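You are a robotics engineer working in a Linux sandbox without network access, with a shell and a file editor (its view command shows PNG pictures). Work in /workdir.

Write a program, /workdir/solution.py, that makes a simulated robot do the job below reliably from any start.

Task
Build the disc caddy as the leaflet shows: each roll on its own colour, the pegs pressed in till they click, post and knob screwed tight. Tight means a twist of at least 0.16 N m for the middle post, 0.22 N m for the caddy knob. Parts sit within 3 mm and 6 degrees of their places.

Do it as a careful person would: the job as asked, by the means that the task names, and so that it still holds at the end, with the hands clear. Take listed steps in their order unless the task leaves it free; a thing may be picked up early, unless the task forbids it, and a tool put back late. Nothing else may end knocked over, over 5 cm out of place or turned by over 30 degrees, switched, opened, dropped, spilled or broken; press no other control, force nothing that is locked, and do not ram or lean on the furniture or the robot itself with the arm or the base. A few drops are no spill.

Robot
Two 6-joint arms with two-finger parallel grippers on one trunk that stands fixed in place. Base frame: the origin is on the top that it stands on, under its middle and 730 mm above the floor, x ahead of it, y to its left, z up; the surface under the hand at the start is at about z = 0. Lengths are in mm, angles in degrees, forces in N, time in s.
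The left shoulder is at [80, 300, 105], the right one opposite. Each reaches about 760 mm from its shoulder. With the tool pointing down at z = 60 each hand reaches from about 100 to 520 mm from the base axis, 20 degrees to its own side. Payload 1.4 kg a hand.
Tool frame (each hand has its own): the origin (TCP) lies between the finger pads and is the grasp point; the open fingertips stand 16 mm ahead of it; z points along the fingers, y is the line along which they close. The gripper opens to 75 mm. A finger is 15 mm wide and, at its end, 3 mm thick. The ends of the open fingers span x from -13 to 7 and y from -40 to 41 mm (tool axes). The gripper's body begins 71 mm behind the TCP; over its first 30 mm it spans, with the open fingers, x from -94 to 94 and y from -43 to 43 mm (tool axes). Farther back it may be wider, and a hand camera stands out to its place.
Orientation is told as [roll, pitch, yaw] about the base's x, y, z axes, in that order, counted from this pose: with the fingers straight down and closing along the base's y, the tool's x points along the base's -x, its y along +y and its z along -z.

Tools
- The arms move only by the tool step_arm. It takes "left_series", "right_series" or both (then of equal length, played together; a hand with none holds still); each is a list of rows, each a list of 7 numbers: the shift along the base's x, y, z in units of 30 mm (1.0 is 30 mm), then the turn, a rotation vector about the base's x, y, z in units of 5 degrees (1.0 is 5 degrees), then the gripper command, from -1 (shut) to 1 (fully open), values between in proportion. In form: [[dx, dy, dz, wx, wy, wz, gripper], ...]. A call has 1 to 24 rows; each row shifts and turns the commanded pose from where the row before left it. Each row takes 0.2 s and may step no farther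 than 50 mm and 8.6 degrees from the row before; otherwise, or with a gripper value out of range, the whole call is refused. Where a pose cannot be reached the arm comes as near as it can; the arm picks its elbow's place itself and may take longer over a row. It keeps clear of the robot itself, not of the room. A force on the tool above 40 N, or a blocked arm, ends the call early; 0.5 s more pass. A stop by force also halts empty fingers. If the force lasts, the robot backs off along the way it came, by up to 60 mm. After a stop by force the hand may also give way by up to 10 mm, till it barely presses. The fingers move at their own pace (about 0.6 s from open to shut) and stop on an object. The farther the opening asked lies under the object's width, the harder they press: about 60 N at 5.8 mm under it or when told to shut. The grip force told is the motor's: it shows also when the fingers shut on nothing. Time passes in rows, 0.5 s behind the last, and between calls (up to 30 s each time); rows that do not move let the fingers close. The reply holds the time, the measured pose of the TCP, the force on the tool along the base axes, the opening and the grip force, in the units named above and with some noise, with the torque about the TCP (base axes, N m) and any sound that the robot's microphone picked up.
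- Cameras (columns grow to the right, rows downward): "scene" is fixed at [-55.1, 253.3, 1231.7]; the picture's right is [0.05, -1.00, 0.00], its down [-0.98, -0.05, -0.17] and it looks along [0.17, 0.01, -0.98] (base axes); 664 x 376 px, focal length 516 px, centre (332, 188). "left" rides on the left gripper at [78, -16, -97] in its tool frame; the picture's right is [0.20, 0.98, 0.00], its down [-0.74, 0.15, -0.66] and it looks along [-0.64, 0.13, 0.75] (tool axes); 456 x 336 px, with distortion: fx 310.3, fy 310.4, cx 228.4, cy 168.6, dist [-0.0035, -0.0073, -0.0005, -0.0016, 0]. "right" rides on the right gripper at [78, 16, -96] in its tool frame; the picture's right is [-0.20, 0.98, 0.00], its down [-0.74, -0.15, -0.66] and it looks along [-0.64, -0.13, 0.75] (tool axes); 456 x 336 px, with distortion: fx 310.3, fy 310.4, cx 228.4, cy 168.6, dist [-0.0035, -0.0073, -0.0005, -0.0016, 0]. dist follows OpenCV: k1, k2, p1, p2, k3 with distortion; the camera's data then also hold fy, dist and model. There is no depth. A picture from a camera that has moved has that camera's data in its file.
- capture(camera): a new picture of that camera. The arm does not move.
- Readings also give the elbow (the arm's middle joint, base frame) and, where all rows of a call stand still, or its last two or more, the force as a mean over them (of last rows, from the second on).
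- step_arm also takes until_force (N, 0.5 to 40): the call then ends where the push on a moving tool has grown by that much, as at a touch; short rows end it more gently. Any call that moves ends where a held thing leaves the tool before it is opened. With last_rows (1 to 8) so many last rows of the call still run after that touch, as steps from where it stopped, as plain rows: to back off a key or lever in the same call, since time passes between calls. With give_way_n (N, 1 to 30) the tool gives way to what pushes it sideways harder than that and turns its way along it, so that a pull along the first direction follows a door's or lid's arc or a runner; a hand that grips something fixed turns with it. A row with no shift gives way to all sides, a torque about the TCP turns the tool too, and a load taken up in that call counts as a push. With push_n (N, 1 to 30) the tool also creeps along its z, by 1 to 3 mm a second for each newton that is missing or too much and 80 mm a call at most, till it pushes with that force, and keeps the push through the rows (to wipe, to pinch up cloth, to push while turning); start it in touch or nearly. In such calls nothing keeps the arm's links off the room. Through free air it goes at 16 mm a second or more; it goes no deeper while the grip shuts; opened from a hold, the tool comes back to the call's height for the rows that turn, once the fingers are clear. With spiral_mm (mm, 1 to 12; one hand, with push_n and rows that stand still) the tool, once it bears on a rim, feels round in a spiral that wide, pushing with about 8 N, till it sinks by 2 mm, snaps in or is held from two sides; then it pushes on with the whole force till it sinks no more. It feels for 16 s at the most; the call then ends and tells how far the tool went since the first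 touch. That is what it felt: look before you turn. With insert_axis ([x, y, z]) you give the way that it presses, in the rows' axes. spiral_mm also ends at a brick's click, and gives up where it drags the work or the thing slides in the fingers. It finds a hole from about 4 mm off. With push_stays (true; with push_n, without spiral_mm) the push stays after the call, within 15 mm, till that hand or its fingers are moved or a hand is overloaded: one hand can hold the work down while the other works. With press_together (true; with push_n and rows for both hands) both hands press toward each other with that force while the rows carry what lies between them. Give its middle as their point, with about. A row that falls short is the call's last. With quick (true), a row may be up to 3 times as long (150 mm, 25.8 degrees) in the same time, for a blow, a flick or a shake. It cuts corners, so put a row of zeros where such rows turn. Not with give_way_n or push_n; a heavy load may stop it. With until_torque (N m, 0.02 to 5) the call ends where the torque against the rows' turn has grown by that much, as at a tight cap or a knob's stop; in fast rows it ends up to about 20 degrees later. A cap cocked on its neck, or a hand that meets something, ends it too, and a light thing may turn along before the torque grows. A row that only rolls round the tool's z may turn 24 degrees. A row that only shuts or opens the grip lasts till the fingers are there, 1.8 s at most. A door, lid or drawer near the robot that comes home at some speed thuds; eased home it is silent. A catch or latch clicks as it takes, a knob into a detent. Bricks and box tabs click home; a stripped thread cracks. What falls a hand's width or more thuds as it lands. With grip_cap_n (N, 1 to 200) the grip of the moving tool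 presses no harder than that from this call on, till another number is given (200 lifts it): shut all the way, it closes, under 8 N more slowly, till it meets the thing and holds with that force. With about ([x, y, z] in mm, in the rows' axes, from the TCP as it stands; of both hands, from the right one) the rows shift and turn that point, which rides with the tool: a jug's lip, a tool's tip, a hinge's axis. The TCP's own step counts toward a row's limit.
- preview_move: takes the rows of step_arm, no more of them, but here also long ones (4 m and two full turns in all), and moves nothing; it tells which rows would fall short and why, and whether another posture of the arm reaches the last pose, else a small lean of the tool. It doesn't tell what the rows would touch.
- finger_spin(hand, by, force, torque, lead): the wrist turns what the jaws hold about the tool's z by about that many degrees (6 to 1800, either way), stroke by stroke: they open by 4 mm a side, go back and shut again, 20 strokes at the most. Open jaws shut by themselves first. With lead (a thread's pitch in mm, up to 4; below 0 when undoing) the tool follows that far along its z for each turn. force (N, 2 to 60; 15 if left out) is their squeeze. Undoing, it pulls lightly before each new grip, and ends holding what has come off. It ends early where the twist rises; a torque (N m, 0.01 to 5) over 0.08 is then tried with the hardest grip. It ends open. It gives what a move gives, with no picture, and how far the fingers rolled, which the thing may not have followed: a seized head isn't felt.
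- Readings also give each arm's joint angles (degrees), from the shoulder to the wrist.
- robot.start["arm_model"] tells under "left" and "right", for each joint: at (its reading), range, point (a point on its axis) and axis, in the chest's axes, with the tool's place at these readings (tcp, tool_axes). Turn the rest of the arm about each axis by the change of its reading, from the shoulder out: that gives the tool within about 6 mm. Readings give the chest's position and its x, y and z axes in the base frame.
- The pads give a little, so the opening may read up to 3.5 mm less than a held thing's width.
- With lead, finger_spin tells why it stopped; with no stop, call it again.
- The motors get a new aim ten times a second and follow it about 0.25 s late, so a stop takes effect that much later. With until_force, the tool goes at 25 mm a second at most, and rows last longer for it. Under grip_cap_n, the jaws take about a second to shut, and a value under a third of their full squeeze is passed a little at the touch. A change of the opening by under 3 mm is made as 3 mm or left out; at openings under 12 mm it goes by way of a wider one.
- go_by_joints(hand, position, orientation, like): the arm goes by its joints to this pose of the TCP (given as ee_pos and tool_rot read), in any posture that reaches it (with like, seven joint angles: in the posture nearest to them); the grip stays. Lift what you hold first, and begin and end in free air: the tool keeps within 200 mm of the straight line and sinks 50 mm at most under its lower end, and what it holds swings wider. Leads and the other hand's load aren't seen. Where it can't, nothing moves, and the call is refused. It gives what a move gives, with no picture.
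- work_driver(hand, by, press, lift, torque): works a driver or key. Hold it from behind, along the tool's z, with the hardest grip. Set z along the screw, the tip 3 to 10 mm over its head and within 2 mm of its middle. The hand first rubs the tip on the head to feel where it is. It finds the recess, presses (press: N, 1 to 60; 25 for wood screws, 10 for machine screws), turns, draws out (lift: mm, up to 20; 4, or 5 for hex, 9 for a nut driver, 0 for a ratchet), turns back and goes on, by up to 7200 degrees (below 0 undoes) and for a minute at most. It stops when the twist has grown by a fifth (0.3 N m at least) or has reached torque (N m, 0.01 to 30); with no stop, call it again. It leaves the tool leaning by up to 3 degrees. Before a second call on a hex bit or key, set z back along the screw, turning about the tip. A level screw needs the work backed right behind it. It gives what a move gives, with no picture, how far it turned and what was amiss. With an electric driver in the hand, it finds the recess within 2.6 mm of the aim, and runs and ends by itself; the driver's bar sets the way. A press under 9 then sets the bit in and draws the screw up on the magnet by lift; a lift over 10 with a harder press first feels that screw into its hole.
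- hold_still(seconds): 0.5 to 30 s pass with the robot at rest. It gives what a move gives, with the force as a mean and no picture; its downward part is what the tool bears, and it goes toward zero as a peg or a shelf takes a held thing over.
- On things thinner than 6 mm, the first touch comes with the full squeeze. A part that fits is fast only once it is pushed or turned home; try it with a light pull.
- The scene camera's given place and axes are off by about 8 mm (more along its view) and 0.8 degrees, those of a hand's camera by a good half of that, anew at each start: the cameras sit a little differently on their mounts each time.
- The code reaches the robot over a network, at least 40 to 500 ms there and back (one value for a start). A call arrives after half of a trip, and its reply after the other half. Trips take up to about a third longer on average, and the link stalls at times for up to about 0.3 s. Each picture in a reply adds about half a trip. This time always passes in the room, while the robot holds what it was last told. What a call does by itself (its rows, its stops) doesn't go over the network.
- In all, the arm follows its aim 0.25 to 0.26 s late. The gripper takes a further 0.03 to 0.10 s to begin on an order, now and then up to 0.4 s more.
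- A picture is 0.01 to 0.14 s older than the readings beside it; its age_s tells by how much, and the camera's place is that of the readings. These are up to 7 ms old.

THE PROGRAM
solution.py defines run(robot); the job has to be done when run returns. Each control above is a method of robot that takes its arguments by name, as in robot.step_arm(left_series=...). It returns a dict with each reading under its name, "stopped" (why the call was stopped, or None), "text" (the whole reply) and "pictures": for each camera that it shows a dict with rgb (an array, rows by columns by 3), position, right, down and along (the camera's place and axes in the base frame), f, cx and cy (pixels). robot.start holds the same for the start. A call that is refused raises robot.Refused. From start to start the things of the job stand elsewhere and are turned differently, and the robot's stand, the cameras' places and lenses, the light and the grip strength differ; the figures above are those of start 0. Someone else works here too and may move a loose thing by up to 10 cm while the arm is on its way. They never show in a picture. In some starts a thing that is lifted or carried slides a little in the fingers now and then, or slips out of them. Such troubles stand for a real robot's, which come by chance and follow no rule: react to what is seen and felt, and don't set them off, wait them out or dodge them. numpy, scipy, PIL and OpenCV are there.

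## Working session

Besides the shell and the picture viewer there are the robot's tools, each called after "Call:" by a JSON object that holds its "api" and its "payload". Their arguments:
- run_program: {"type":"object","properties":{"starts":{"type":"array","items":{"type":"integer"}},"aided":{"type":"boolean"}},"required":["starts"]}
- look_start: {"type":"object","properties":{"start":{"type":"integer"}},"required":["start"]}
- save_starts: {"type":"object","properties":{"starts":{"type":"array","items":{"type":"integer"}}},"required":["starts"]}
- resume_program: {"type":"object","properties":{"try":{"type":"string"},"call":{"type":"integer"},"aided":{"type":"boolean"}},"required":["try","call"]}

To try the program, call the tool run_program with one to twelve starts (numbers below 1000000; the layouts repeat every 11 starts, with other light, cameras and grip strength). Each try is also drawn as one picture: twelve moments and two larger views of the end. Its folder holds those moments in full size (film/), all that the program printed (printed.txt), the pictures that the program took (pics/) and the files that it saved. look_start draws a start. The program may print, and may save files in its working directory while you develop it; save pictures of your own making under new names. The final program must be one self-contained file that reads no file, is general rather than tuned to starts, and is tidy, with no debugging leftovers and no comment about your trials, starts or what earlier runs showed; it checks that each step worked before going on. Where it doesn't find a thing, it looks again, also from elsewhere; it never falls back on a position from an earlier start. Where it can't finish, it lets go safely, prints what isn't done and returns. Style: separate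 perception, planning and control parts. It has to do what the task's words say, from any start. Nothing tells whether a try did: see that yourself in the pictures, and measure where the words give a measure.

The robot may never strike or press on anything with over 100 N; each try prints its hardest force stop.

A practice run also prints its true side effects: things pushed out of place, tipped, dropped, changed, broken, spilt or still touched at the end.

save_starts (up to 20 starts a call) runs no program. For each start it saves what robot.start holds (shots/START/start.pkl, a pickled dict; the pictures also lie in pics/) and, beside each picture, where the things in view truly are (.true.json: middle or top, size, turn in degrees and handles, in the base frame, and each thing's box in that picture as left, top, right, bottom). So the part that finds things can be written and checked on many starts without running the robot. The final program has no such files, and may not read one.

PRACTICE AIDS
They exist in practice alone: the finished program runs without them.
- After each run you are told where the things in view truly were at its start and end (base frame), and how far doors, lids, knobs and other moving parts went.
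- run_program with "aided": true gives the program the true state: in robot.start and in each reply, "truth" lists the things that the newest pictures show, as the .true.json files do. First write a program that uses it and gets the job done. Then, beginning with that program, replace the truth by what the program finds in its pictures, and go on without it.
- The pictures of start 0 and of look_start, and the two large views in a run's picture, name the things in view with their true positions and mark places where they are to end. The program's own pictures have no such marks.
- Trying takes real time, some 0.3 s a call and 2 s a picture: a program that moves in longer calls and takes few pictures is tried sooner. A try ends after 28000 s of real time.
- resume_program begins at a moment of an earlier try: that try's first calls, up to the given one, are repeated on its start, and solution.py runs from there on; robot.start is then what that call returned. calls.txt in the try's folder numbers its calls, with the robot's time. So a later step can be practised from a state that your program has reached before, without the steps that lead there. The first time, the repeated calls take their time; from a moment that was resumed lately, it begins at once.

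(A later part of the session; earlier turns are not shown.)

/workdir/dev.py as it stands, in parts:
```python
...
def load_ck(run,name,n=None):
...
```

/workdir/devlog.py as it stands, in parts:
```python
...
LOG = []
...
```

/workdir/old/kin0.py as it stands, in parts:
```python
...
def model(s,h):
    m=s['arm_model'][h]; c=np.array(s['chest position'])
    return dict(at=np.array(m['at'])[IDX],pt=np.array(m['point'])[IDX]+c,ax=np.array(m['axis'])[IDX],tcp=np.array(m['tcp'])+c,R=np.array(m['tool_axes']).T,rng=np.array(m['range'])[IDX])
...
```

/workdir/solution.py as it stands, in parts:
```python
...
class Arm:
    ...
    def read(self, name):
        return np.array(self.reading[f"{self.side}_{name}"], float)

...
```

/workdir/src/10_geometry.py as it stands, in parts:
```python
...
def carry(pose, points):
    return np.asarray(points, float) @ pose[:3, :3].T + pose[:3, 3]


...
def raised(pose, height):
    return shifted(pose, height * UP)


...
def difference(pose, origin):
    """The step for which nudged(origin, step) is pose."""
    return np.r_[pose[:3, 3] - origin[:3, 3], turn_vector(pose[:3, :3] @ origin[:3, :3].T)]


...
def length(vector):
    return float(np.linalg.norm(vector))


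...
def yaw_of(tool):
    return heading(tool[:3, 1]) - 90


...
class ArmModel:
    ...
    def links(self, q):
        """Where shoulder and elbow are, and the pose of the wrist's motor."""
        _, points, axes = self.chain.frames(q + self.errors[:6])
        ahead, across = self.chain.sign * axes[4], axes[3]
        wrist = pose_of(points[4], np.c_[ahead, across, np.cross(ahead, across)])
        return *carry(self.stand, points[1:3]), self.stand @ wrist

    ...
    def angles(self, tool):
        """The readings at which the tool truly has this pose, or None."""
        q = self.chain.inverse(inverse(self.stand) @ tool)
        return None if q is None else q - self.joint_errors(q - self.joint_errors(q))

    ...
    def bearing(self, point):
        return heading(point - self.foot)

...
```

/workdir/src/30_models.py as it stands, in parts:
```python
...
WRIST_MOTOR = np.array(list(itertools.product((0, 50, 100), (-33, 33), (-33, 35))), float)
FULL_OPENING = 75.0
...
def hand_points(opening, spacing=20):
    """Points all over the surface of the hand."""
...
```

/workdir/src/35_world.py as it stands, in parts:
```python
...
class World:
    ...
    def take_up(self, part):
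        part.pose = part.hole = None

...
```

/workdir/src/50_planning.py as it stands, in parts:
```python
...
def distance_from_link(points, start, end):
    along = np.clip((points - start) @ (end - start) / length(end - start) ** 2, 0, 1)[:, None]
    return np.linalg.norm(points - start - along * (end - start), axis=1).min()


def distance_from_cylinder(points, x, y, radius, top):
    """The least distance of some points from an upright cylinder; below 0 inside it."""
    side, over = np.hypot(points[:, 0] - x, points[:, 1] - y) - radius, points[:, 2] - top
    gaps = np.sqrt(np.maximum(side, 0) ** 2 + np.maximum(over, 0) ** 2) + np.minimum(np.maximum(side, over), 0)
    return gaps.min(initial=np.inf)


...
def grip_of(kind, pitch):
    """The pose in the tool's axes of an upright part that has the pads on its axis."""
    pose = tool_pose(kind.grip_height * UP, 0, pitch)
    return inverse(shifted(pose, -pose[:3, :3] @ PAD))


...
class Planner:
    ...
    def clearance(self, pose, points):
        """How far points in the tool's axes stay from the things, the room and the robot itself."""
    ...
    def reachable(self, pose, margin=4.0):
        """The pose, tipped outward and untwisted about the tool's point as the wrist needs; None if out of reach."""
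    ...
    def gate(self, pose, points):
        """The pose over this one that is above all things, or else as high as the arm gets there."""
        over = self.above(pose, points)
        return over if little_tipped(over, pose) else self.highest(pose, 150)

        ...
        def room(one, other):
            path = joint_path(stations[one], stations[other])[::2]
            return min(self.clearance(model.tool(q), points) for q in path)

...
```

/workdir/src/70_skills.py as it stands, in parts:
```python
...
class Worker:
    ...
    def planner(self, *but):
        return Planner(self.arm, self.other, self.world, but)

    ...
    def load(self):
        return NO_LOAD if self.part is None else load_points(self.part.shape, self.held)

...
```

View /workdir/runs/048_start84/film.png

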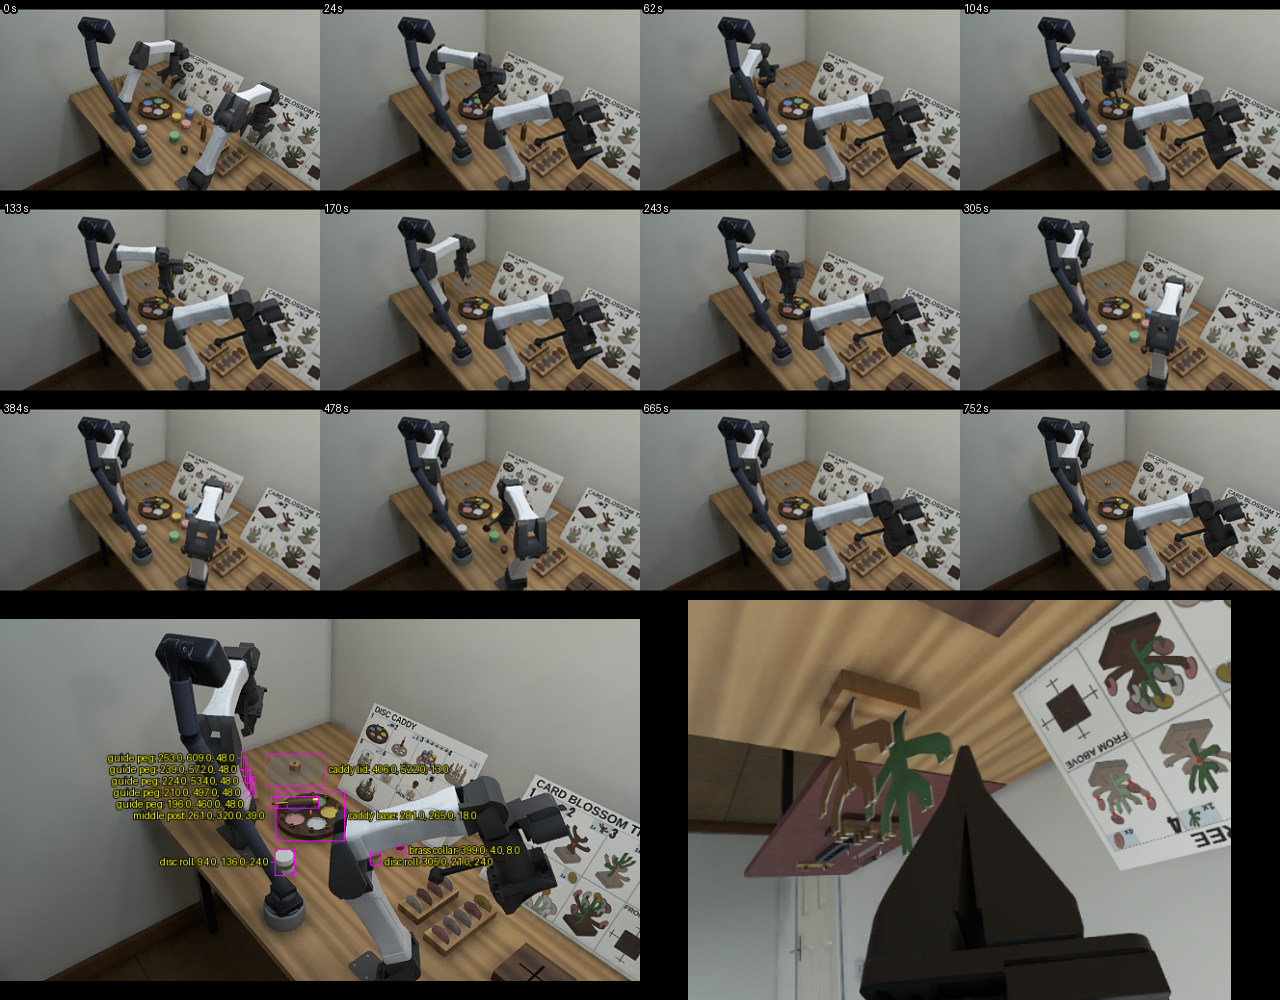

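```bash
cd /workdir && cat dev.py devlog.py fake.py; sed -n 212,224p runs/048_start79/notes.txt | cut -c1-200; ls runs/048_start79
```

```text
import glob, pickle, sys, json
for f in sorted(glob.glob('/workdir/src/*.py')): exec(compile(open(f).read(),f,'exec'))
from mont import montage, bgr
np.set_printoptions(precision=2,suppress=True,linewidth=170)
def draw(view,items,scale=2,crop=None,gain=1):
    im=cv2.resize(np.clip(view.rgb[:,:,::-1]*gain,0,255).astype(np.uint8),None,fx=scale,fy=scale,interpolation=cv2.INTER_CUBIC)
    for k,it in enumerate(items):
        px=it if isinstance(it,np.ndarray) else outline(view,it[0],it[1],spacing=max(1.5,6/scale)).pixels
        for u in px: cv2.circle(im,tuple(np.round((u+.5)*scale-.5).astype(int)),0 if scale<3 else 1,[(0,0,255),(0,255,0),(255,255,0),(255,0,255)][k%4],-1)
    if crop is not None:
        c,w,h=crop; c=(np.array(c)*scale).astype(int); im=cv2.copyMakeBorder(im,h,h,w,w,0)[max(c[1]+h//2,0):,max(c[0]+w//2,0):][:h,:w]
    return im
def load_views(run):
    start,LOG=pickle.load(open(f'/workdir/runs/{run}/log.pkl','rb')); V={}; last=None
    files=sorted(f for f in glob.glob(f'/workdir/runs/{run}/pics/*.png') if not f.split('/')[-1].startswith('000'))
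    files.sort(key=lambda f:int(f.split('/')[-1].split('_')[0])); files=files[len(files)-sum(e['kind']=='capture' for e in LOG):]
    for e in LOG:
        if e['kind']=='capture': last=e
        if e['kind']=='view':
            side=e['side']; m=dict(last['meta'][side]); m['rgb']=cv2.imread(files[last['pic']-1])[:,:,::-1]
            v=View(m,e['mount']); v.hide(c.reshape(8,3) for c in hand_sections(e['opening'],HAND_BOXES[:1])); v.angles=e['angles']; v.pose=e['pose']; v.e=e; v.n=last['n']; v.index=e['pic']; V[e['pic']]=v
    return start,LOG,V
def note(*a): print(*a)
def load_ck(run,name,n=None):
    class U(pickle.Unpickler):
        def persistent_load(s,n): return globals()[n]
    job,extra=U(open(f'/workdir/runs/{run}/ck_{name}.pkl','rb')).load()
    kinds={k.name:k for k in [POST,PEG,LID,COLLAR,KNOB,*ROLLS.values()]}
    for p in job.world.parts: p.kind=kinds[p.kind.name]; p.shape=p.kind.shape
    job.world.base.shape=BASE_SHAPE; job.world.rack.shape=RACK_SHAPE
    return job if not extra else (job,extra)


# ---- development log (not part of the final program)
import pickle as _pk, traceback as _tb, time as _time
LOG = []
NOTES = open('notes.txt', 'w')
def note(*a):
    with np.printoptions(precision=2, suppress=True, linewidth=200):
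        print(f'[{_Proxy.calls + _Proxy.base} p{_Proxy.pics} t{_Proxy.t:.0f}]', *a, file=NOTES, flush=True)
class _Proxy:
    calls = 0; pics = 0; t = 0; base = 0
    def __init__(s, r): s._r = r
    def __getattr__(s, n):
        a = getattr(s._r, n)
        if not callable(a) or isinstance(a, type): return a
        def f(**k):
            _Proxy.calls += 1
            r = a(**k); _Proxy.t = r.get('time', _Proxy.t)
            if n == 'capture': _Proxy.pics += 1
            LOG.append(dict(kind=n, n=_Proxy.calls, pic=_Proxy.pics, args=k, r={x: y for x, y in r.items() if x != 'pictures'},
                            meta={c: {x: y for x, y in p.items() if x != 'rgb'} for c, p in (r.get('pictures') or {}).items()}))
            ex = [l for l in r.get('text', '').split('\n') if l and not l.startswith(('left_', 'right_', 'chest', 'time', 'left joints', 'right joints', 'stops so far'))]
            if n != 'capture' and (ex or r.get('stopped')): note('  !', n, ex)
            return r
        return f
_look = Arm.look
def _logged_look(self):
    v = _look(self); v.index = _Proxy.pics
    LOG.append(dict(kind='view', pic=v.index, side=self.side, angles=v.angles, pose=v.pose.copy(), opening=self.opening, mount=self.model.mount, errors=self.model.errors))
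    return v
Arm.look = _logged_look
_fit_pose = fit_pose
def fit_pose(view, shape, pose, *a, **k):
    f = _fit_pose(view, shape, pose, *a, **k)
    names = {id(x.shape): x.name for x in [POST, PEG, LID, COLLAR, KNOB, *ROLLS.values()]}; names[id(BASE_SHAPE)] = 'base'; names[id(RACK_SHAPE)] = 'rack'
    if hasattr(view, 'index'):
        name = names.get(id(shape), 'base' if shape.pieces[0] is BASE_SHAPE.pieces[0] else 'rack')
        LOG.append(dict(kind='fit', pic=view.index, name=name, cam=view.pose.copy(), prior=pose.copy(), pose=f.pose.copy(), support=f.support, count=f.count,
                        px=outline(view, shape, f.pose, a[1] if len(a) > 1 else k.get('others', ()), 4).pixels.astype(np.float16)))
    return f
_run = run
def run(robot):
    t0 = _time.time()
    try: _run(_Proxy(robot))
    except Exception:
        note(_tb.format_exc()); print(_tb.format_exc()[-120:])
        import gc
        for o in gc.get_objects():
            if type(o) is Job: checkpoint(o, 'crash'); break
    finally:
        note('real', _time.time() - t0, 'cpu', _time.process_time())
        _pk.dump((robot.start, LOG), open('log.pkl', 'wb'))
def checkpoint(job, name, **extra):
    arms = [job.builder.arm, job.helper.arm]; robot = job.robot; readings = [a.reading for a in arms]; job.robot = None
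    for a in arms: a.robot = None; a.reading = {k: v for k, v in a.reading.items() if k != 'pictures'}
    class P(_pk.Pickler):
        def persistent_id(s, o): return o.__name__ if isinstance(o, type) and globals().get(o.__name__) is o and o.__module__ == Job.__module__ else None
    with open(f'ck_{name}.pkl', 'wb') as f: P(f).dump((job, extra))
    job.robot = robot
    for a, d in zip(arms, readings): a.robot = robot; a.reading = d
    note('CHECKPOINT', name, 'call', _Proxy.calls + _Proxy.base)
def restore(robot, run, name):
    class U(_pk.Unpickler):
        def persistent_load(s, n): return globals()[n]
    job, extra = U(open(f'/workdir/runs/{run}/ck_{name}.pkl', 'rb')).load()
    kinds = {k.name: k for k in [POST, PEG, LID, COLLAR, KNOB, *ROLLS.values()]}
    for p in job.world.parts: p.kind = kinds[p.kind.name]; p.shape = p.kind.shape
    job.world.base.shape = BASE_SHAPE; job.world.rack.shape = RACK_SHAPE; job.robot = robot
    job.world.room.__dict__.setdefault('berth', 12.0)
    for a in (job.builder.arm, job.helper.arm): a.robot = robot; a.reading = robot.start
    return job, extra
_Job = Job.__init__
def _job_init(s, robot):
    if not RESUME: _Job(s, robot)
Job.__init__ = _job_init
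def resumed(robot, job):
    if not RESUME: return job
    _Proxy.base = RESUME[2]
    job = restore(robot, *RESUME[:2])[0]
    if job.world.base.pose is not None: Job.survey = lambda s: None
    return job
"""Kinematic stand-in for the robot: true poses instead of pictures; checks reach and clearances along all paths."""
exec(open('/workdir/dev.py').read())
import time
LAY={}
def layout(s):
    T={}
    for f in glob.glob(f'/workdir/shots/{s}/pics/*.true.json'):
        for t in json.load(open(f))['things']: T[(t['name'],*np.round(t['centre'][:2]).tolist())]=t
    g=lambda n:[np.array(t['centre'][:2]) for k,t in T.items() if k[0]==n]
    yaw=[t['yaw'] for k,t in T.items() if k[0]=='caddy base'][0]
    P=np.array(g('guide peg')); ry=[t['yaw'] for k,t in T.items() if k[0]=='guide peg'][0]
    loc=np.c_[P,np.zeros(len(P))]@rot_z(ry); c=rot_z(ry)@[loc[:,0].max()-80,(loc[:,1].max()+loc[:,1].min())/2,0]
    col=g('brass collar')[0]; rolls=g('disc roll')
    PK={0:((350,84),(227,68)),1:((372,-87),(248,-73)),2:((429,42),(287,11)),8:((316,-195),(261,-208)),9:((400,-290),(230,-280))}
    post,knob=PK.get(s,((col[0]+30,min(col[1],min(r[1] for r in rolls))-70),(270,min(col[1],min(r[1] for r in rolls))-75)))
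    return dict(base=standing(g('caddy base')[0],yaw+180),rack=standing(c,ry),rolls=rolls,lid=g('caddy lid')[0],collar=col,post=post,knob=knob)
class Fake:
    class Refused(Exception): pass
    def __init__(s,start):
        s.start=pickle.load(open(f'/workdir/shots/{start}/start.pkl','rb')); s.r={k:v for k,v in s.start.items() if k!='pictures'}; s.t=0; s.job=None; s.worst={}; s.tag=''; s.calls=0; s.turns=0
    def capture(s,camera): s.t+=.5; return s.start
    def preview_move(s,**k): s.t+=.3; s.previews=getattr(s,'previews',0)+1; return dict(text='')
    def step_arm(s,**k):
        side='left' if 'left_series' in k else 'right'; r=dict(s.r); ch=Chain(side); s.calls+=1
        P=pose_of(r[side+'_ee_pos'],Rotation.from_euler('xyz',r[side+'_tool_rot'],degrees=True).as_matrix()@TOOL_DOWN); r["stopped"]=r["heard"]=None; r["text"]=""
        w=[x for x in (s.job.builder,s.job.helper) if x.arm.side==side][0]; rows=k[side+'_series']; op=(rows[-1][6]+1)*37.5
        if op==0 and r[side+'_opening']>1: op=r[side+'_opening'] if w.part else s.width(w)
        for row in rows:
            st=np.array(row[:6])*[30,30,30,5,5,5]
            assert length(st[:3])<50 and length(st[3:])<8.6,st
            P=nudged(P,st); q=ch.inverse(P); m=joint_margin(q); s.low('joint',m)
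            if s.job.world.base.pose is not None and st.any():
                near=[p for p in s.job.world.parts if p.pose is not None and not (p.mounted and length(carry(P,PAD)-p.position-p.kind.grip_height*UP)>40) and length((carry(P,PAD)-p.position)[:2])<45]
                pl=w.planner(*near); s.pl,s.P,s.pts=pl,P,hand_points(round(op),7); s.low('hand',pl.clearance(P,s.pts))
                if w.part is not None and length((carry(P,w.held[:3,3])-w.seat[:3,3])[:2])>15 and carry(P,w.held[:3,3])[2]>25: s.pts=w.load; s.low('load',pl.clearance(P,w.load))
        if 'spiral_mm' in k: P=raised(P,-w.gap); r['heard']='snap'
        if 'until_torque' in k and w.part is None:
            s.turns+=1
            if s.turns%3==0: r['stopped']='torque'
        r[side+'_wrist_torque']=[0,0,.5]; r[side+'_opening']=op
        r[side+'_ee_pos']=P[:3,3].tolist(); r[side+'_tool_rot']=Rotation.from_matrix(P[:3,:3]@TOOL_DOWN).as_euler('xyz',degrees=True).tolist()
        s.t+=len(rows)*.2+.9; s.r=r; return r
    def width(s,w):
        pad=carry(w.arm.tool,PAD)
        for p in s.job.world.parts:
            if p.pose is not None and length(pad-p.position-p.kind.grip_height*UP)<12: return p.kind.grip_width-1
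        return 0
    def low(s,what,v):
        if v<s.worst.get(what,(99,))[0]: s.worst[what]=(round(v,1),s.tag,s.calls)+((s.why(),) if what!='joint' and v<5 else ())
    def why(s):
        import traceback
        pl,P=s.pl,s.P; pts=carry(P,s.pts); sh,el,wr=pl.model.links(pl.model.angles(P)); d={'own':distance_from_link(pts,sh,el)-38}; pts=np.vstack([pts,carry(wr,WRIST_MOTOR)])
        d['other']=distance_from_link(pts,*pl.other_upper_arm)-103; d['room']=pl.world.room.clearance(pts)
        for c in pl.cylinders: d[str(c.round().astype(int).tolist())]=distance_from_cylinder(pts,*c)
        return min(d,key=d.get),P[:3,3].round().tolist(),'>'.join(f.name for f in traceback.extract_stack() if f.name in 'pick bring put_down park rise scan calibrate hover lower sink_to go screw_tight start_thread'.split())
def patch(L,robot,verbose):
    g=globals()
    def nt(*a):
        if a[0]=='=====': robot.tag=a[1]
        if verbose and a[0] in verbose: print('   ',*a)
    g['note']=nt; g['checkpoint']=lambda *a,**k:None
    g['find_mount']=lambda v,m,o:m
    g['colour_cast']=lambda v:np.zeros(3)
    Arm.press=lambda a,p,f:setattr(a,'clicked',True)
    g['search_base']=lambda *a:(L['base'],1)
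    def calibrate(self,centre):
        self.rise(); self.arm.set_jaws(75); v=self.views_from(self.planner().calibration_poses(centre,8)); len(v)<6 and print("cal",len(v),end=" ")
        if self.world.base.pose is None: self.world.set_base(L['base'])
        self.arm.calibrated=True; return v
    Worker.calibrate=calibrate
    def take_in(w,views):
        if w.rack.pose is None:
            w.set_rack(L['rack'])
            for p,x in zip([*w.rolls.values(),w.post,w.lid,w.collar,w.knob],[*L['rolls'],L['post'],L['lid'],L['collar'],L['knob']]): p.pose=standing(x)
            w.room.left+=15; w.room.leaflet_foot[:]=np.where(abs(w.room.ys-L['base'][1,3]+40)<200,max(L['base'][0,3]+125,420),520); w.footprints=[t.position[:2] for t in w.things()]
            w.room.leaflet_foot[w.room.ys>L['base'][1,3]+160]=2000
            for x,y,r,_ in w.cylinders(): k=abs(w.room.ys-y)<r+20; w.room.leaflet_foot[k]=np.maximum(w.room.leaflet_foot[k],x+r+15)
    World.take_in=take_in
    World.locate=lambda w,v,p,r=0:p.pose
    
    World.locate_base=lambda w,v,load=None:w.base.pose
    World.locate_held=lambda w,v,t,p,h:h
    def seated(w,v,p,gap): p.pose=w.base.pose@pose_of(p.seat); return p.pose,np.zeros(6)
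    World.locate_seated=seated
def simulate(s,verbose=(),change=None):
    robot=Fake(s); L=layout(s%11)
    if change: change(L)
    patch(L,robot,verbose); t0=time.time(); job=robot.job=Job(robot)
    try: job.build()
    except Trouble as e: print('   gave up',robot.tag,e)
    job.clear_hand(job.builder); job.clear_hand(job.helper); print(s,'t',round(robot.t),'calls',robot.calls,'pv',getattr(robot,'previews',0),'cpu',round(time.time()-t0),robot.worst,flush=True); return job
if __name__=='__main__':
    for s in sys.argv[1].split(','): simulate(int(s),sys.argv[2:])
[288 p49 t500] grasp miss 3.8359753415932247 [-0.33 -0.19  0.28]
[288 p49 t500]   settle [ 3.19 -0.98  1.88] 0.47
[289 p49 t502]   settle [ 2.7  -1.58  2.15] 0.63
[290 p49 t503]   settle [-2.15  0.25 -0.25] 0.14
[291 p49 t504]   settle [-1.72  0.81 -0.83] 0.49
[292 p50 t504] locate white roll [-0.51 -0.76  2.04] 0.92 302 0.32
[292 p50 t504] grasp miss 2.2911168474519017 [ 0.09  0.43 -0.2 ]
[292 p50 t504]   settle [-2.22  0.05 -0.54] 0.49
[293 p50 t505]   settle [ 0.15 -0.    0.29] 0.25
[294 p50 t508] opening 49.2 15.8 held [-16.79  -0.14  45.35]
[295 p50 t509] bring white roll 38 twist -115
[295 p50 t509] TROUBLE no clear way to a pose
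[297 p51 t512] TROUBLE no clear way to a pose
calls.txt
ck_1.pkl
ck_2.pkl
ck_3.pkl
ck_4.pkl
film
film.png
log.pkl
notes.txt
pics
printed.txt
solution.py
```

```bash
cd /workdir && cat src/00_head.py src/10_geometry.py src/33_room.py
```

```text
"""Build the disc caddy: post, five rolls, ten pegs, lid, collar, knob."""

import contextlib
import copy
import functools
import itertools
import math
import re
from dataclasses import dataclass, field

import cv2
import numpy as np
from scipy.optimize import least_squares
from scipy.spatial.transform import Rotation


# ======================================================================================
# Geometry and kinematics (mm, degrees; a pose is a 4 x 4 matrix)
# ======================================================================================

UP = np.array([0.0, 0.0, 1.0])
TOOL_DOWN = np.diag([-1.0, 1.0, -1.0])
JOINT_RANGE = np.array([[-148, 173], [-88, 118], [2, 175], [-88, 88], [2, 178], [-118, 118]], float)
UPPER_ARM, FOREARM, WRIST = 264.0, np.array([245.0, 0.0, 60.0]), 74.0
WRIST_TO_TCP = np.array([-44.05, 0.0, -166.3])


def rot_x(angle):
    c, s = math.cos(math.radians(angle)), math.sin(math.radians(angle))
    return np.array([[1, 0, 0], [0, c, -s], [0, s, c]])


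def rot_y(angle):
    c, s = math.cos(math.radians(angle)), math.sin(math.radians(angle))
    return np.array([[c, 0, s], [0, 1, 0], [-s, 0, c]])


def rot_z(angle):
    c, s = math.cos(math.radians(angle)), math.sin(math.radians(angle))
    return np.array([[c, -s, 0], [s, c, 0], [0, 0, 1]])


def turn(rotvec):
    return cv2.Rodrigues(np.radians(np.asarray(rotvec, float)))[0]


def turn_vector(rotation):
    return Rotation.from_matrix(rotation).as_rotvec(degrees=True)


def pose_of(position=(0, 0, 0), rotation=None):
    pose = np.eye(4)
    pose[:3, 3] = position
    if rotation is not None:
        pose[:3, :3] = rotation
    return pose


def inverse(pose):
    return pose_of(-pose[:3, :3].T @ pose[:3, 3], pose[:3, :3].T)


def carry(pose, points):
    return np.asarray(points, float) @ pose[:3, :3].T + pose[:3, 3]


def shifted(pose, shift):
    return pose_of(pose[:3, 3] + shift, pose[:3, :3])


def raised(pose, height):
    return shifted(pose, height * UP)


def nudged(pose, step):
    """The pose shifted by step[:3] and turned about its own origin by step[3:]."""
    return pose_of(pose[:3, 3] + step[:3], turn(step[3:]) @ pose[:3, :3])


def difference(pose, origin):
    """The step for which nudged(origin, step) is pose."""
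    return np.r_[pose[:3, 3] - origin[:3, 3], turn_vector(pose[:3, :3] @ origin[:3, :3].T)]


def swung(pose, centre, rotation):
    """The pose turned about a point."""
    return pose_of(centre + rotation @ (pose[:3, 3] - centre), rotation @ pose[:3, :3])


def length(vector):
    return float(np.linalg.norm(vector))


def unit(vectors):
    vectors = np.asarray(vectors, float)
    return vectors / np.maximum(np.linalg.norm(vectors, axis=-1, keepdims=True), 1e-9)


def heading(vector):
    return math.degrees(math.atan2(vector[1], vector[0]))


def polar(radius, angle):
    return radius * rot_z(angle)[:, 0]


def tool_pose(position, yaw, pitch=0.0):
    """A tool that closes level, faces along yaw, and whose fingers point ahead by pitch."""
    return pose_of(position, rot_z(yaw) @ rot_y(-pitch) @ TOOL_DOWN)


def yaw_of(tool):
    return heading(tool[:3, 1]) - 90


class Chain:
    """The nominal kinematics of one arm."""

    def __init__(self, side):
        self.sign = 1.0 if side == "left" else -1.0
        self.foot = np.array([60.0, 300.0 * self.sign, 105.0])

    def frames(self, q):
        """The tool pose, a point on each joint's axis, and the axes."""
        s = self.sign
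        r1 = rot_z(-s * q[0])
        r4 = r1 @ rot_y(q[1] + q[2] + q[3] - 180)
        r5 = r4 @ rot_x(s * (q[4] - 90))
        r6 = r5 @ rot_z(s * q[5])
        shoulder = self.foot + 20 * r1[:, 0]
        elbow = shoulder + r1 @ rot_y(q[1])[:, 2] * UPPER_ARM
        wrist = elbow + r1 @ rot_y(q[1] + q[2] - 90) @ FOREARM
        hub = wrist - WRIST * r4[:, 2]
        points = np.array([self.foot, shoulder, elbow, wrist, hub, hub])
        axes = np.array([-s * UP, r1[:, 1], r1[:, 1], r1[:, 1], s * r4[:, 0], s * r5[:, 2]])
        return pose_of(hub + r6 @ WRIST_TO_TCP, r6 @ TOOL_DOWN), points, axes

    def forward(self, q):
        return self.frames(q)[0]

    def inverse(self, pose):
        """The joint angles for a tool pose (limits not checked), or None if it is too far."""
        r6 = pose[:3, :3] @ TOOL_DOWN
        hub = pose[:3, 3] - r6 @ WRIST_TO_TCP - self.foot
        swing = heading(hub)
        m = rot_z(-swing) @ r6
        pitch = math.degrees(math.atan2(m[0, 2], m[2, 2]))
        roll = -math.degrees(math.asin(np.clip(m[1, 2], -1, 1)))
        spin = math.degrees(math.atan2(m[1, 0], m[1, 1]))
        out, _, up = rot_z(-swing) @ hub + WRIST * rot_y(pitch)[:, 2] - [20, 0, 0]
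        fore = length(FOREARM)
        cosine = (out ** 2 + up ** 2 - UPPER_ARM ** 2 - fore ** 2) / (2 * UPPER_ARM * fore)
        if abs(cosine) > 1:
            return None
        bend = math.acos(cosine)
        q2 = math.degrees(math.atan2(out, up) - math.atan2(fore * math.sin(bend), UPPER_ARM + fore * cosine))
        q3 = math.degrees(bend + math.atan2(FOREARM[2], FOREARM[0]))
        s = self.sign
        return np.array([-s * swing, q2, q3, pitch + 180 - q2 - q3, 90 + s * roll, s * spin])

    def weight_torques(self, q):
        """Roughly what the arm's own weight asks of each joint, in N m."""
        pose, points, axes = self.frames(q)
        torques = np.zeros(6)
        masses = [(1.4, (points[1] + points[2]) / 2, 2), (1.0, (points[2] + points[3]) / 2, 3),
                  (0.4, points[3], 3), (0.4, points[4], 4), (0.9, carry(pose, [-30, 0, -95]), 6)]
        for mass, centre, count in masses:
            lever = centre - points[:count]
            torques[:count] += 0.00981 * mass * (axes[:count, 1] * lever[:, 0] - axes[:count, 0] * lever[:, 1])
        return torques


def joint_margin(q):
    """How far the joints are from their ends and the elbow from being stretched, in degrees."""
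    if q is None:
        return -90.0
    return float(min((q - JOINT_RANGE[:, 0]).min(), (JOINT_RANGE[:, 1] - q).min(), (q[2] - 30) / 2))


class ArmModel:
    """Where tool and camera truly are at given joint readings: offsets, sag, play and the camera's mount."""

    ERROR_SPREAD = np.r_[np.full(6, 2.5), 0.2, 0.2, 1.0, 1.0, 0.2, 0.5]

    def __init__(self, chain, mount, errors=np.zeros(12), stand=np.eye(4)):
        self.chain, self.mount, self.errors, self.stand = chain, mount, errors, stand
        self.foot = carry(stand, chain.foot)

    def joint_errors(self, q):
        torques = self.chain.weight_torques(q)
        sag, play = self.errors[6:10] * torques[1:5], self.errors[10:] * np.tanh(torques[4:] / 0.04)
        return self.errors[:6] + np.r_[0, sag, 0] + np.r_[np.zeros(4), play]

    def tool(self, q):
        return self.stand @ self.chain.forward(q + self.joint_errors(q))

    def links(self, q):
        """Where shoulder and elbow are, and the pose of the wrist's motor."""
        _, points, axes = self.chain.frames(q + self.errors[:6])
        ahead, across = self.chain.sign * axes[4], axes[3]
        wrist = pose_of(points[4], np.c_[ahead, across, np.cross(ahead, across)])
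        return *carry(self.stand, points[1:3]), self.stand @ wrist

    def camera(self, q):
        return self.tool(q) @ self.mount

    def angles(self, tool):
        """The readings at which the tool truly has this pose, or None."""
        q = self.chain.inverse(inverse(self.stand) @ tool)
        return None if q is None else q - self.joint_errors(q - self.joint_errors(q))

    def margin(self, tool):
        return joint_margin(self.angles(tool))

    def bearing(self, point):
        return heading(point - self.foot)

    def shifted_to(self, seen, known):
        """This model in the frame of another arm, by one thing's pose as each of them has it."""
        return ArmModel(self.chain, self.mount, self.errors, known @ inverse(seen) @ self.stand)

    def calibrated(self, sightings):
        """The model that best explains (readings, pose of one level thing as the camera saw it) pairs.

        Also gives that thing's pose and each sighting's misfit in units of its expected noise."""
        def model_of(x):
            return ArmModel(self.chain, pose_of(x[12:15], turn(x[15:18])) @ self.mount, x[:12], self.stand)

        def level_pose(x):
            return pose_of(x[18:21], rot_z(x[21]))

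        def misfits(x):
            model, pose = model_of(x), level_pose(x)
            return np.array([difference(model.camera(q) @ seen, pose) for q, seen in sightings]) / noise

        noise = np.array([0.7, 0.7, 0.4, 0.14, 0.14, 0.25])
        spread = np.r_[self.ERROR_SPREAD, np.full(3, 0.4), np.full(3, 0.3)]
        first = self.camera(sightings[0][0]) @ sightings[0][1]
        guess = np.r_[self.errors, np.zeros(6), first[:2, 3], 0, heading(first[:3, 0])]
        x = least_squares(lambda x: np.r_[misfits(x).ravel(), x[:18] / spread, x[20] / 0.5],
                          guess, loss="soft_l1", f_scale=1.5, max_nfev=40).x
        return model_of(x), level_pose(x), abs(misfits(x)).max(1)


# ======================================================================================
# Perception: the walls beside the table and the leaflets behind the kit
# ======================================================================================

TABLE_LOW, TABLE_HIGH = (-40.0, -620.0), (620.0, 900.0)
WALL_BEYOND_TABLE, OVERVIEW_DOUBT = 15.0, 25.0
LEAFLET_LEAN, LEAFLET_TOP = 0.55, 290.0


def colour_cast(views):
    """A camera's cast, from the table's wood: the yellower half of what the views show of its top."""
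    points = np.pad(table_spots((100, -450), (450, 600), 6), ((0, 0), (0, 1)))
    pixels = [view.project(points) for view in views]
    tones = np.vstack([sample(view.tone_image, seen[view.shows(seen)]) for view, seen in zip(views, pixels)])
    return np.median(tones[tones[:, 2] >= np.median(tones[:, 2])], axis=0) - TONES["table"]


def ground_map(view, xs, ys):
    """For a grid on the table: where the view shows it, where it shows wood, and where paper."""
    points = np.stack(np.broadcast_arrays(xs[:, None], ys[None], 0.0), -1)
    pixels = view.project(points)
    seen = view.shows(pixels) & (view.local(points)[..., 2] > 40)
    light, _, yellow = np.moveaxis(view.tones(pixels), -1, 0)
    return np.array([seen, seen & (yellow > 0.26), seen & (yellow < 0.26) & (light > 4.3)])


class Room:
    """What the arms have to keep off, apart from the things on the table."""

    def __init__(self, overview):
        overview.cast = colour_cast([overview])
        self.left, self.right = (sign * (self.wall_distance(overview, sign) - OVERVIEW_DOUBT) for sign in (1, -1))
        self.ys = np.arange(TABLE_LOW[1], TABLE_HIGH[1], 5.0)
        self.leaflet_foot = np.full(len(self.ys), 2000.0)
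        self.berth = 12.0

    @staticmethod
    def wall_distance(overview, sign):
        """Where the table ends on one side. A wall may stand there."""
        distances = np.arange(380.0, 1100.0, 5.0)
        seen, wood, _ = ground_map(overview, np.arange(-40.0, 600.0, 8.0), sign * distances).sum(1)
        table = np.flatnonzero(wood >= 6)
        if len(table) == 0 or seen[table[-1] + 1:table[-1] + 17].sum() < 500:
            return 2000.0
        return distances[table[-1]] + WALL_BEYOND_TABLE

    def refine_walls(self, views):
        """Measure the walls again in closer views, where these show them."""
        def refined(wall):
            ys = wall + np.sign(wall) * np.arange(-60, 70, 4.0)
            seen, wood, _ = sum(ground_map(view, np.arange(-20.0, 500.0, 8.0), ys).astype(int) for view in views).sum(1)
            table = np.flatnonzero(wood > 0.5 * seen)
            if len(table) == 0 or seen[table[-1] + 1:table[-1] + 4].sum() < 90:
                return wall
            return ys[table[-1]] + np.sign(wall) * WALL_BEYOND_TABLE

        self.left, self.right = refined(self.left), refined(self.right)

    def add_leaflets(self, views, cylinders):
        """Note where the table gives way to large sheets that are none of the known things."""
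        xs = np.arange(250.0, 720.0, 5.0)
        seen, wood, paper = sum(ground_map(view, xs, self.ys).astype(int) for view in views)
        sheet = (paper > 0) & (wood < 0.4 * seen) & (self.ys < self.left - 30) & (self.ys > self.right + 30)
        for x, y, radius, _ in cylinders:
            sheet &= np.hypot(xs[:, None] - x, self.ys - y) > radius + 6
        sheet = cv2.morphologyEx(cv2.medianBlur(sheet.astype(np.uint8), 7), cv2.MORPH_OPEN, np.ones((5, 21)))
        foot = np.where(sheet.any(0), xs[sheet.argmax(0)], 2000.0)
        foot = cv2.erode(foot[None], np.ones((1, 9)))[0]
        self.leaflet_foot = np.minimum(self.leaflet_foot, foot)

    def clearance(self, points):
        x, y, z = points.T
        ahead = np.interp(y, self.ys, self.leaflet_foot) + LEAFLET_LEAN * z - x
        leaflet = np.maximum(ahead / math.hypot(1, LEAFLET_LEAN), z - LEAFLET_TOP)
        return float(min(leaflet.min(), self.left - y.max(), y.min() - self.right)) - self.berth

    def allow_closer(self):
        self.berth = max(self.berth - 6, 0)
```

```bash
cd /workdir && cat > t81.py <<'P'
exec(open('/workdir/dev.py').read())
run,ck,call=sys.argv[1],sys.argv[2],int(sys.argv[3])
job=load_ck(run,ck); start,LOG=pickle.load(open(f'runs/{run}/log.pkl','rb'))
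r=[e for e in LOG if e.get('n')==call][0]['r']
w=job.builder
for a in (w.arm,w.other): a.reading=r
part=job.world.rolls['white']; job.world.take_up(part); w.part=part; w.held=grip_of(part.kind,-24)
pl=w.planner(); pl.allows=lambda *a:True
def why(P,pts):
    pts=carry(P,pts); sh,el,wr=pl.model.links(pl.model.angles(P)); d={'own':distance_from_link(pts,sh,el)-38}; pts=np.vstack([pts,carry(wr,WRIST_MOTOR)])
    d['other']=distance_from_link(pts,*pl.other_upper_arm)-103; d['room']=pl.world.room.clearance(pts)
    for c in pl.cylinders: d[str(c.round().astype(int).tolist())]=distance_from_cylinder(pts,*c)
    k=min(d,key=d.get); return k,round(d[k],1)
def pitch(P): return round(math.degrees(math.asin(-P[2,0])),1)
pts=np.vstack([hand_points(FULL_OPENING,12),w.load]); T=w.arm.tool
print('floor',pl.floor,'tool',T[:3,3],yaw_of(T),pl.model.bearing(T[:3,3]),pitch(T),pl.model.angles(T),why(T,pts))
for h in range(0,200,20):
    P=pl.reachable(raised(T,h)); print(h,None if P is None else (length(difference(P,T)[3:]).__round__(1),pl.model.angles(P),why(P,pts),why(P,np.vstack([hand_points(50,12),w.load])),carry(P,pts)[:,2].min().round()))
G=pl.gate(T,pts); print('gate',G[:3,3],why(G,pts))
P
python t81.py 048_start79 4 295; grep -n -B12 -A12 "TROUBLE no clear" runs/046_start68/notes.txt | cut -c1-160 | grep -v preview | head -40
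```

```text
floor 180.0 tool [118.33 223.16  64.8 ] 5.8145882369843775 -52.79974518672803 -23.7 [ 21.61 -10.11 135.95  71.94  78.68  24.15] ('[60, 300, 52, 105]', np.float64(4.5))
0 (0.0, array([ 21.61, -10.11, 135.95,  71.94,  78.68,  24.15]), ('[60, 300, 52, 105]', np.float64(4.5)), ('[60, 235, 42, 8]', np.float64(8.1)), np.float64(16.0))
20 (0.0, array([ 21.61, -11.82, 132.48,  77.16,  78.68,  24.15]), ('own', np.float64(4.0)), ('own', np.float64(12.4)), np.float64(36.0))
40 (0.0, array([ 21.61, -13.06, 128.73,  82.16,  78.68,  24.15]), ('own', np.float64(1.5)), ('own', np.float64(11.9)), np.float64(56.0))
60 (13.5, array([ 15.12, -23.06, 128.  ,  83.82,  73.22,  15.65]), ('own', np.float64(2.2)), ('own', np.float64(2.2)), np.float64(71.0))
80 None
100 None
120 None
140 None
160 None
180 None
gate [118.33 223.16 130.8 ] ('own', np.float64(-7.8))
194-[267 p46 t455] grip white roll -24 23
195-[267 p46 t455] ===== white roll
201-[272 p46 t455] grip white roll -24 23
204-[278 p47 t470] locate white roll [ 4.57 -4.12  0.38] 0.91 128 0.6
205:[278 p47 t470] TROUBLE no clear way to a pose
212-[284 p47 t470] grip white roll 0 30
214-[288 p48 t479] locate white roll [ 0.32 -0.83  0.46] 0.76 110 0.53
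215-[291 p49 t484] locate white roll [-3.95  6.72  0.92] 0.9 286 0.47
216-[293 p50 t487] locate white roll [-0.77 -0.15  1.24] 0.91 324 0.37
217-[293 p50 t487] grasp miss 0.8500721771271881 [-0.32  0.15  0.19]
```

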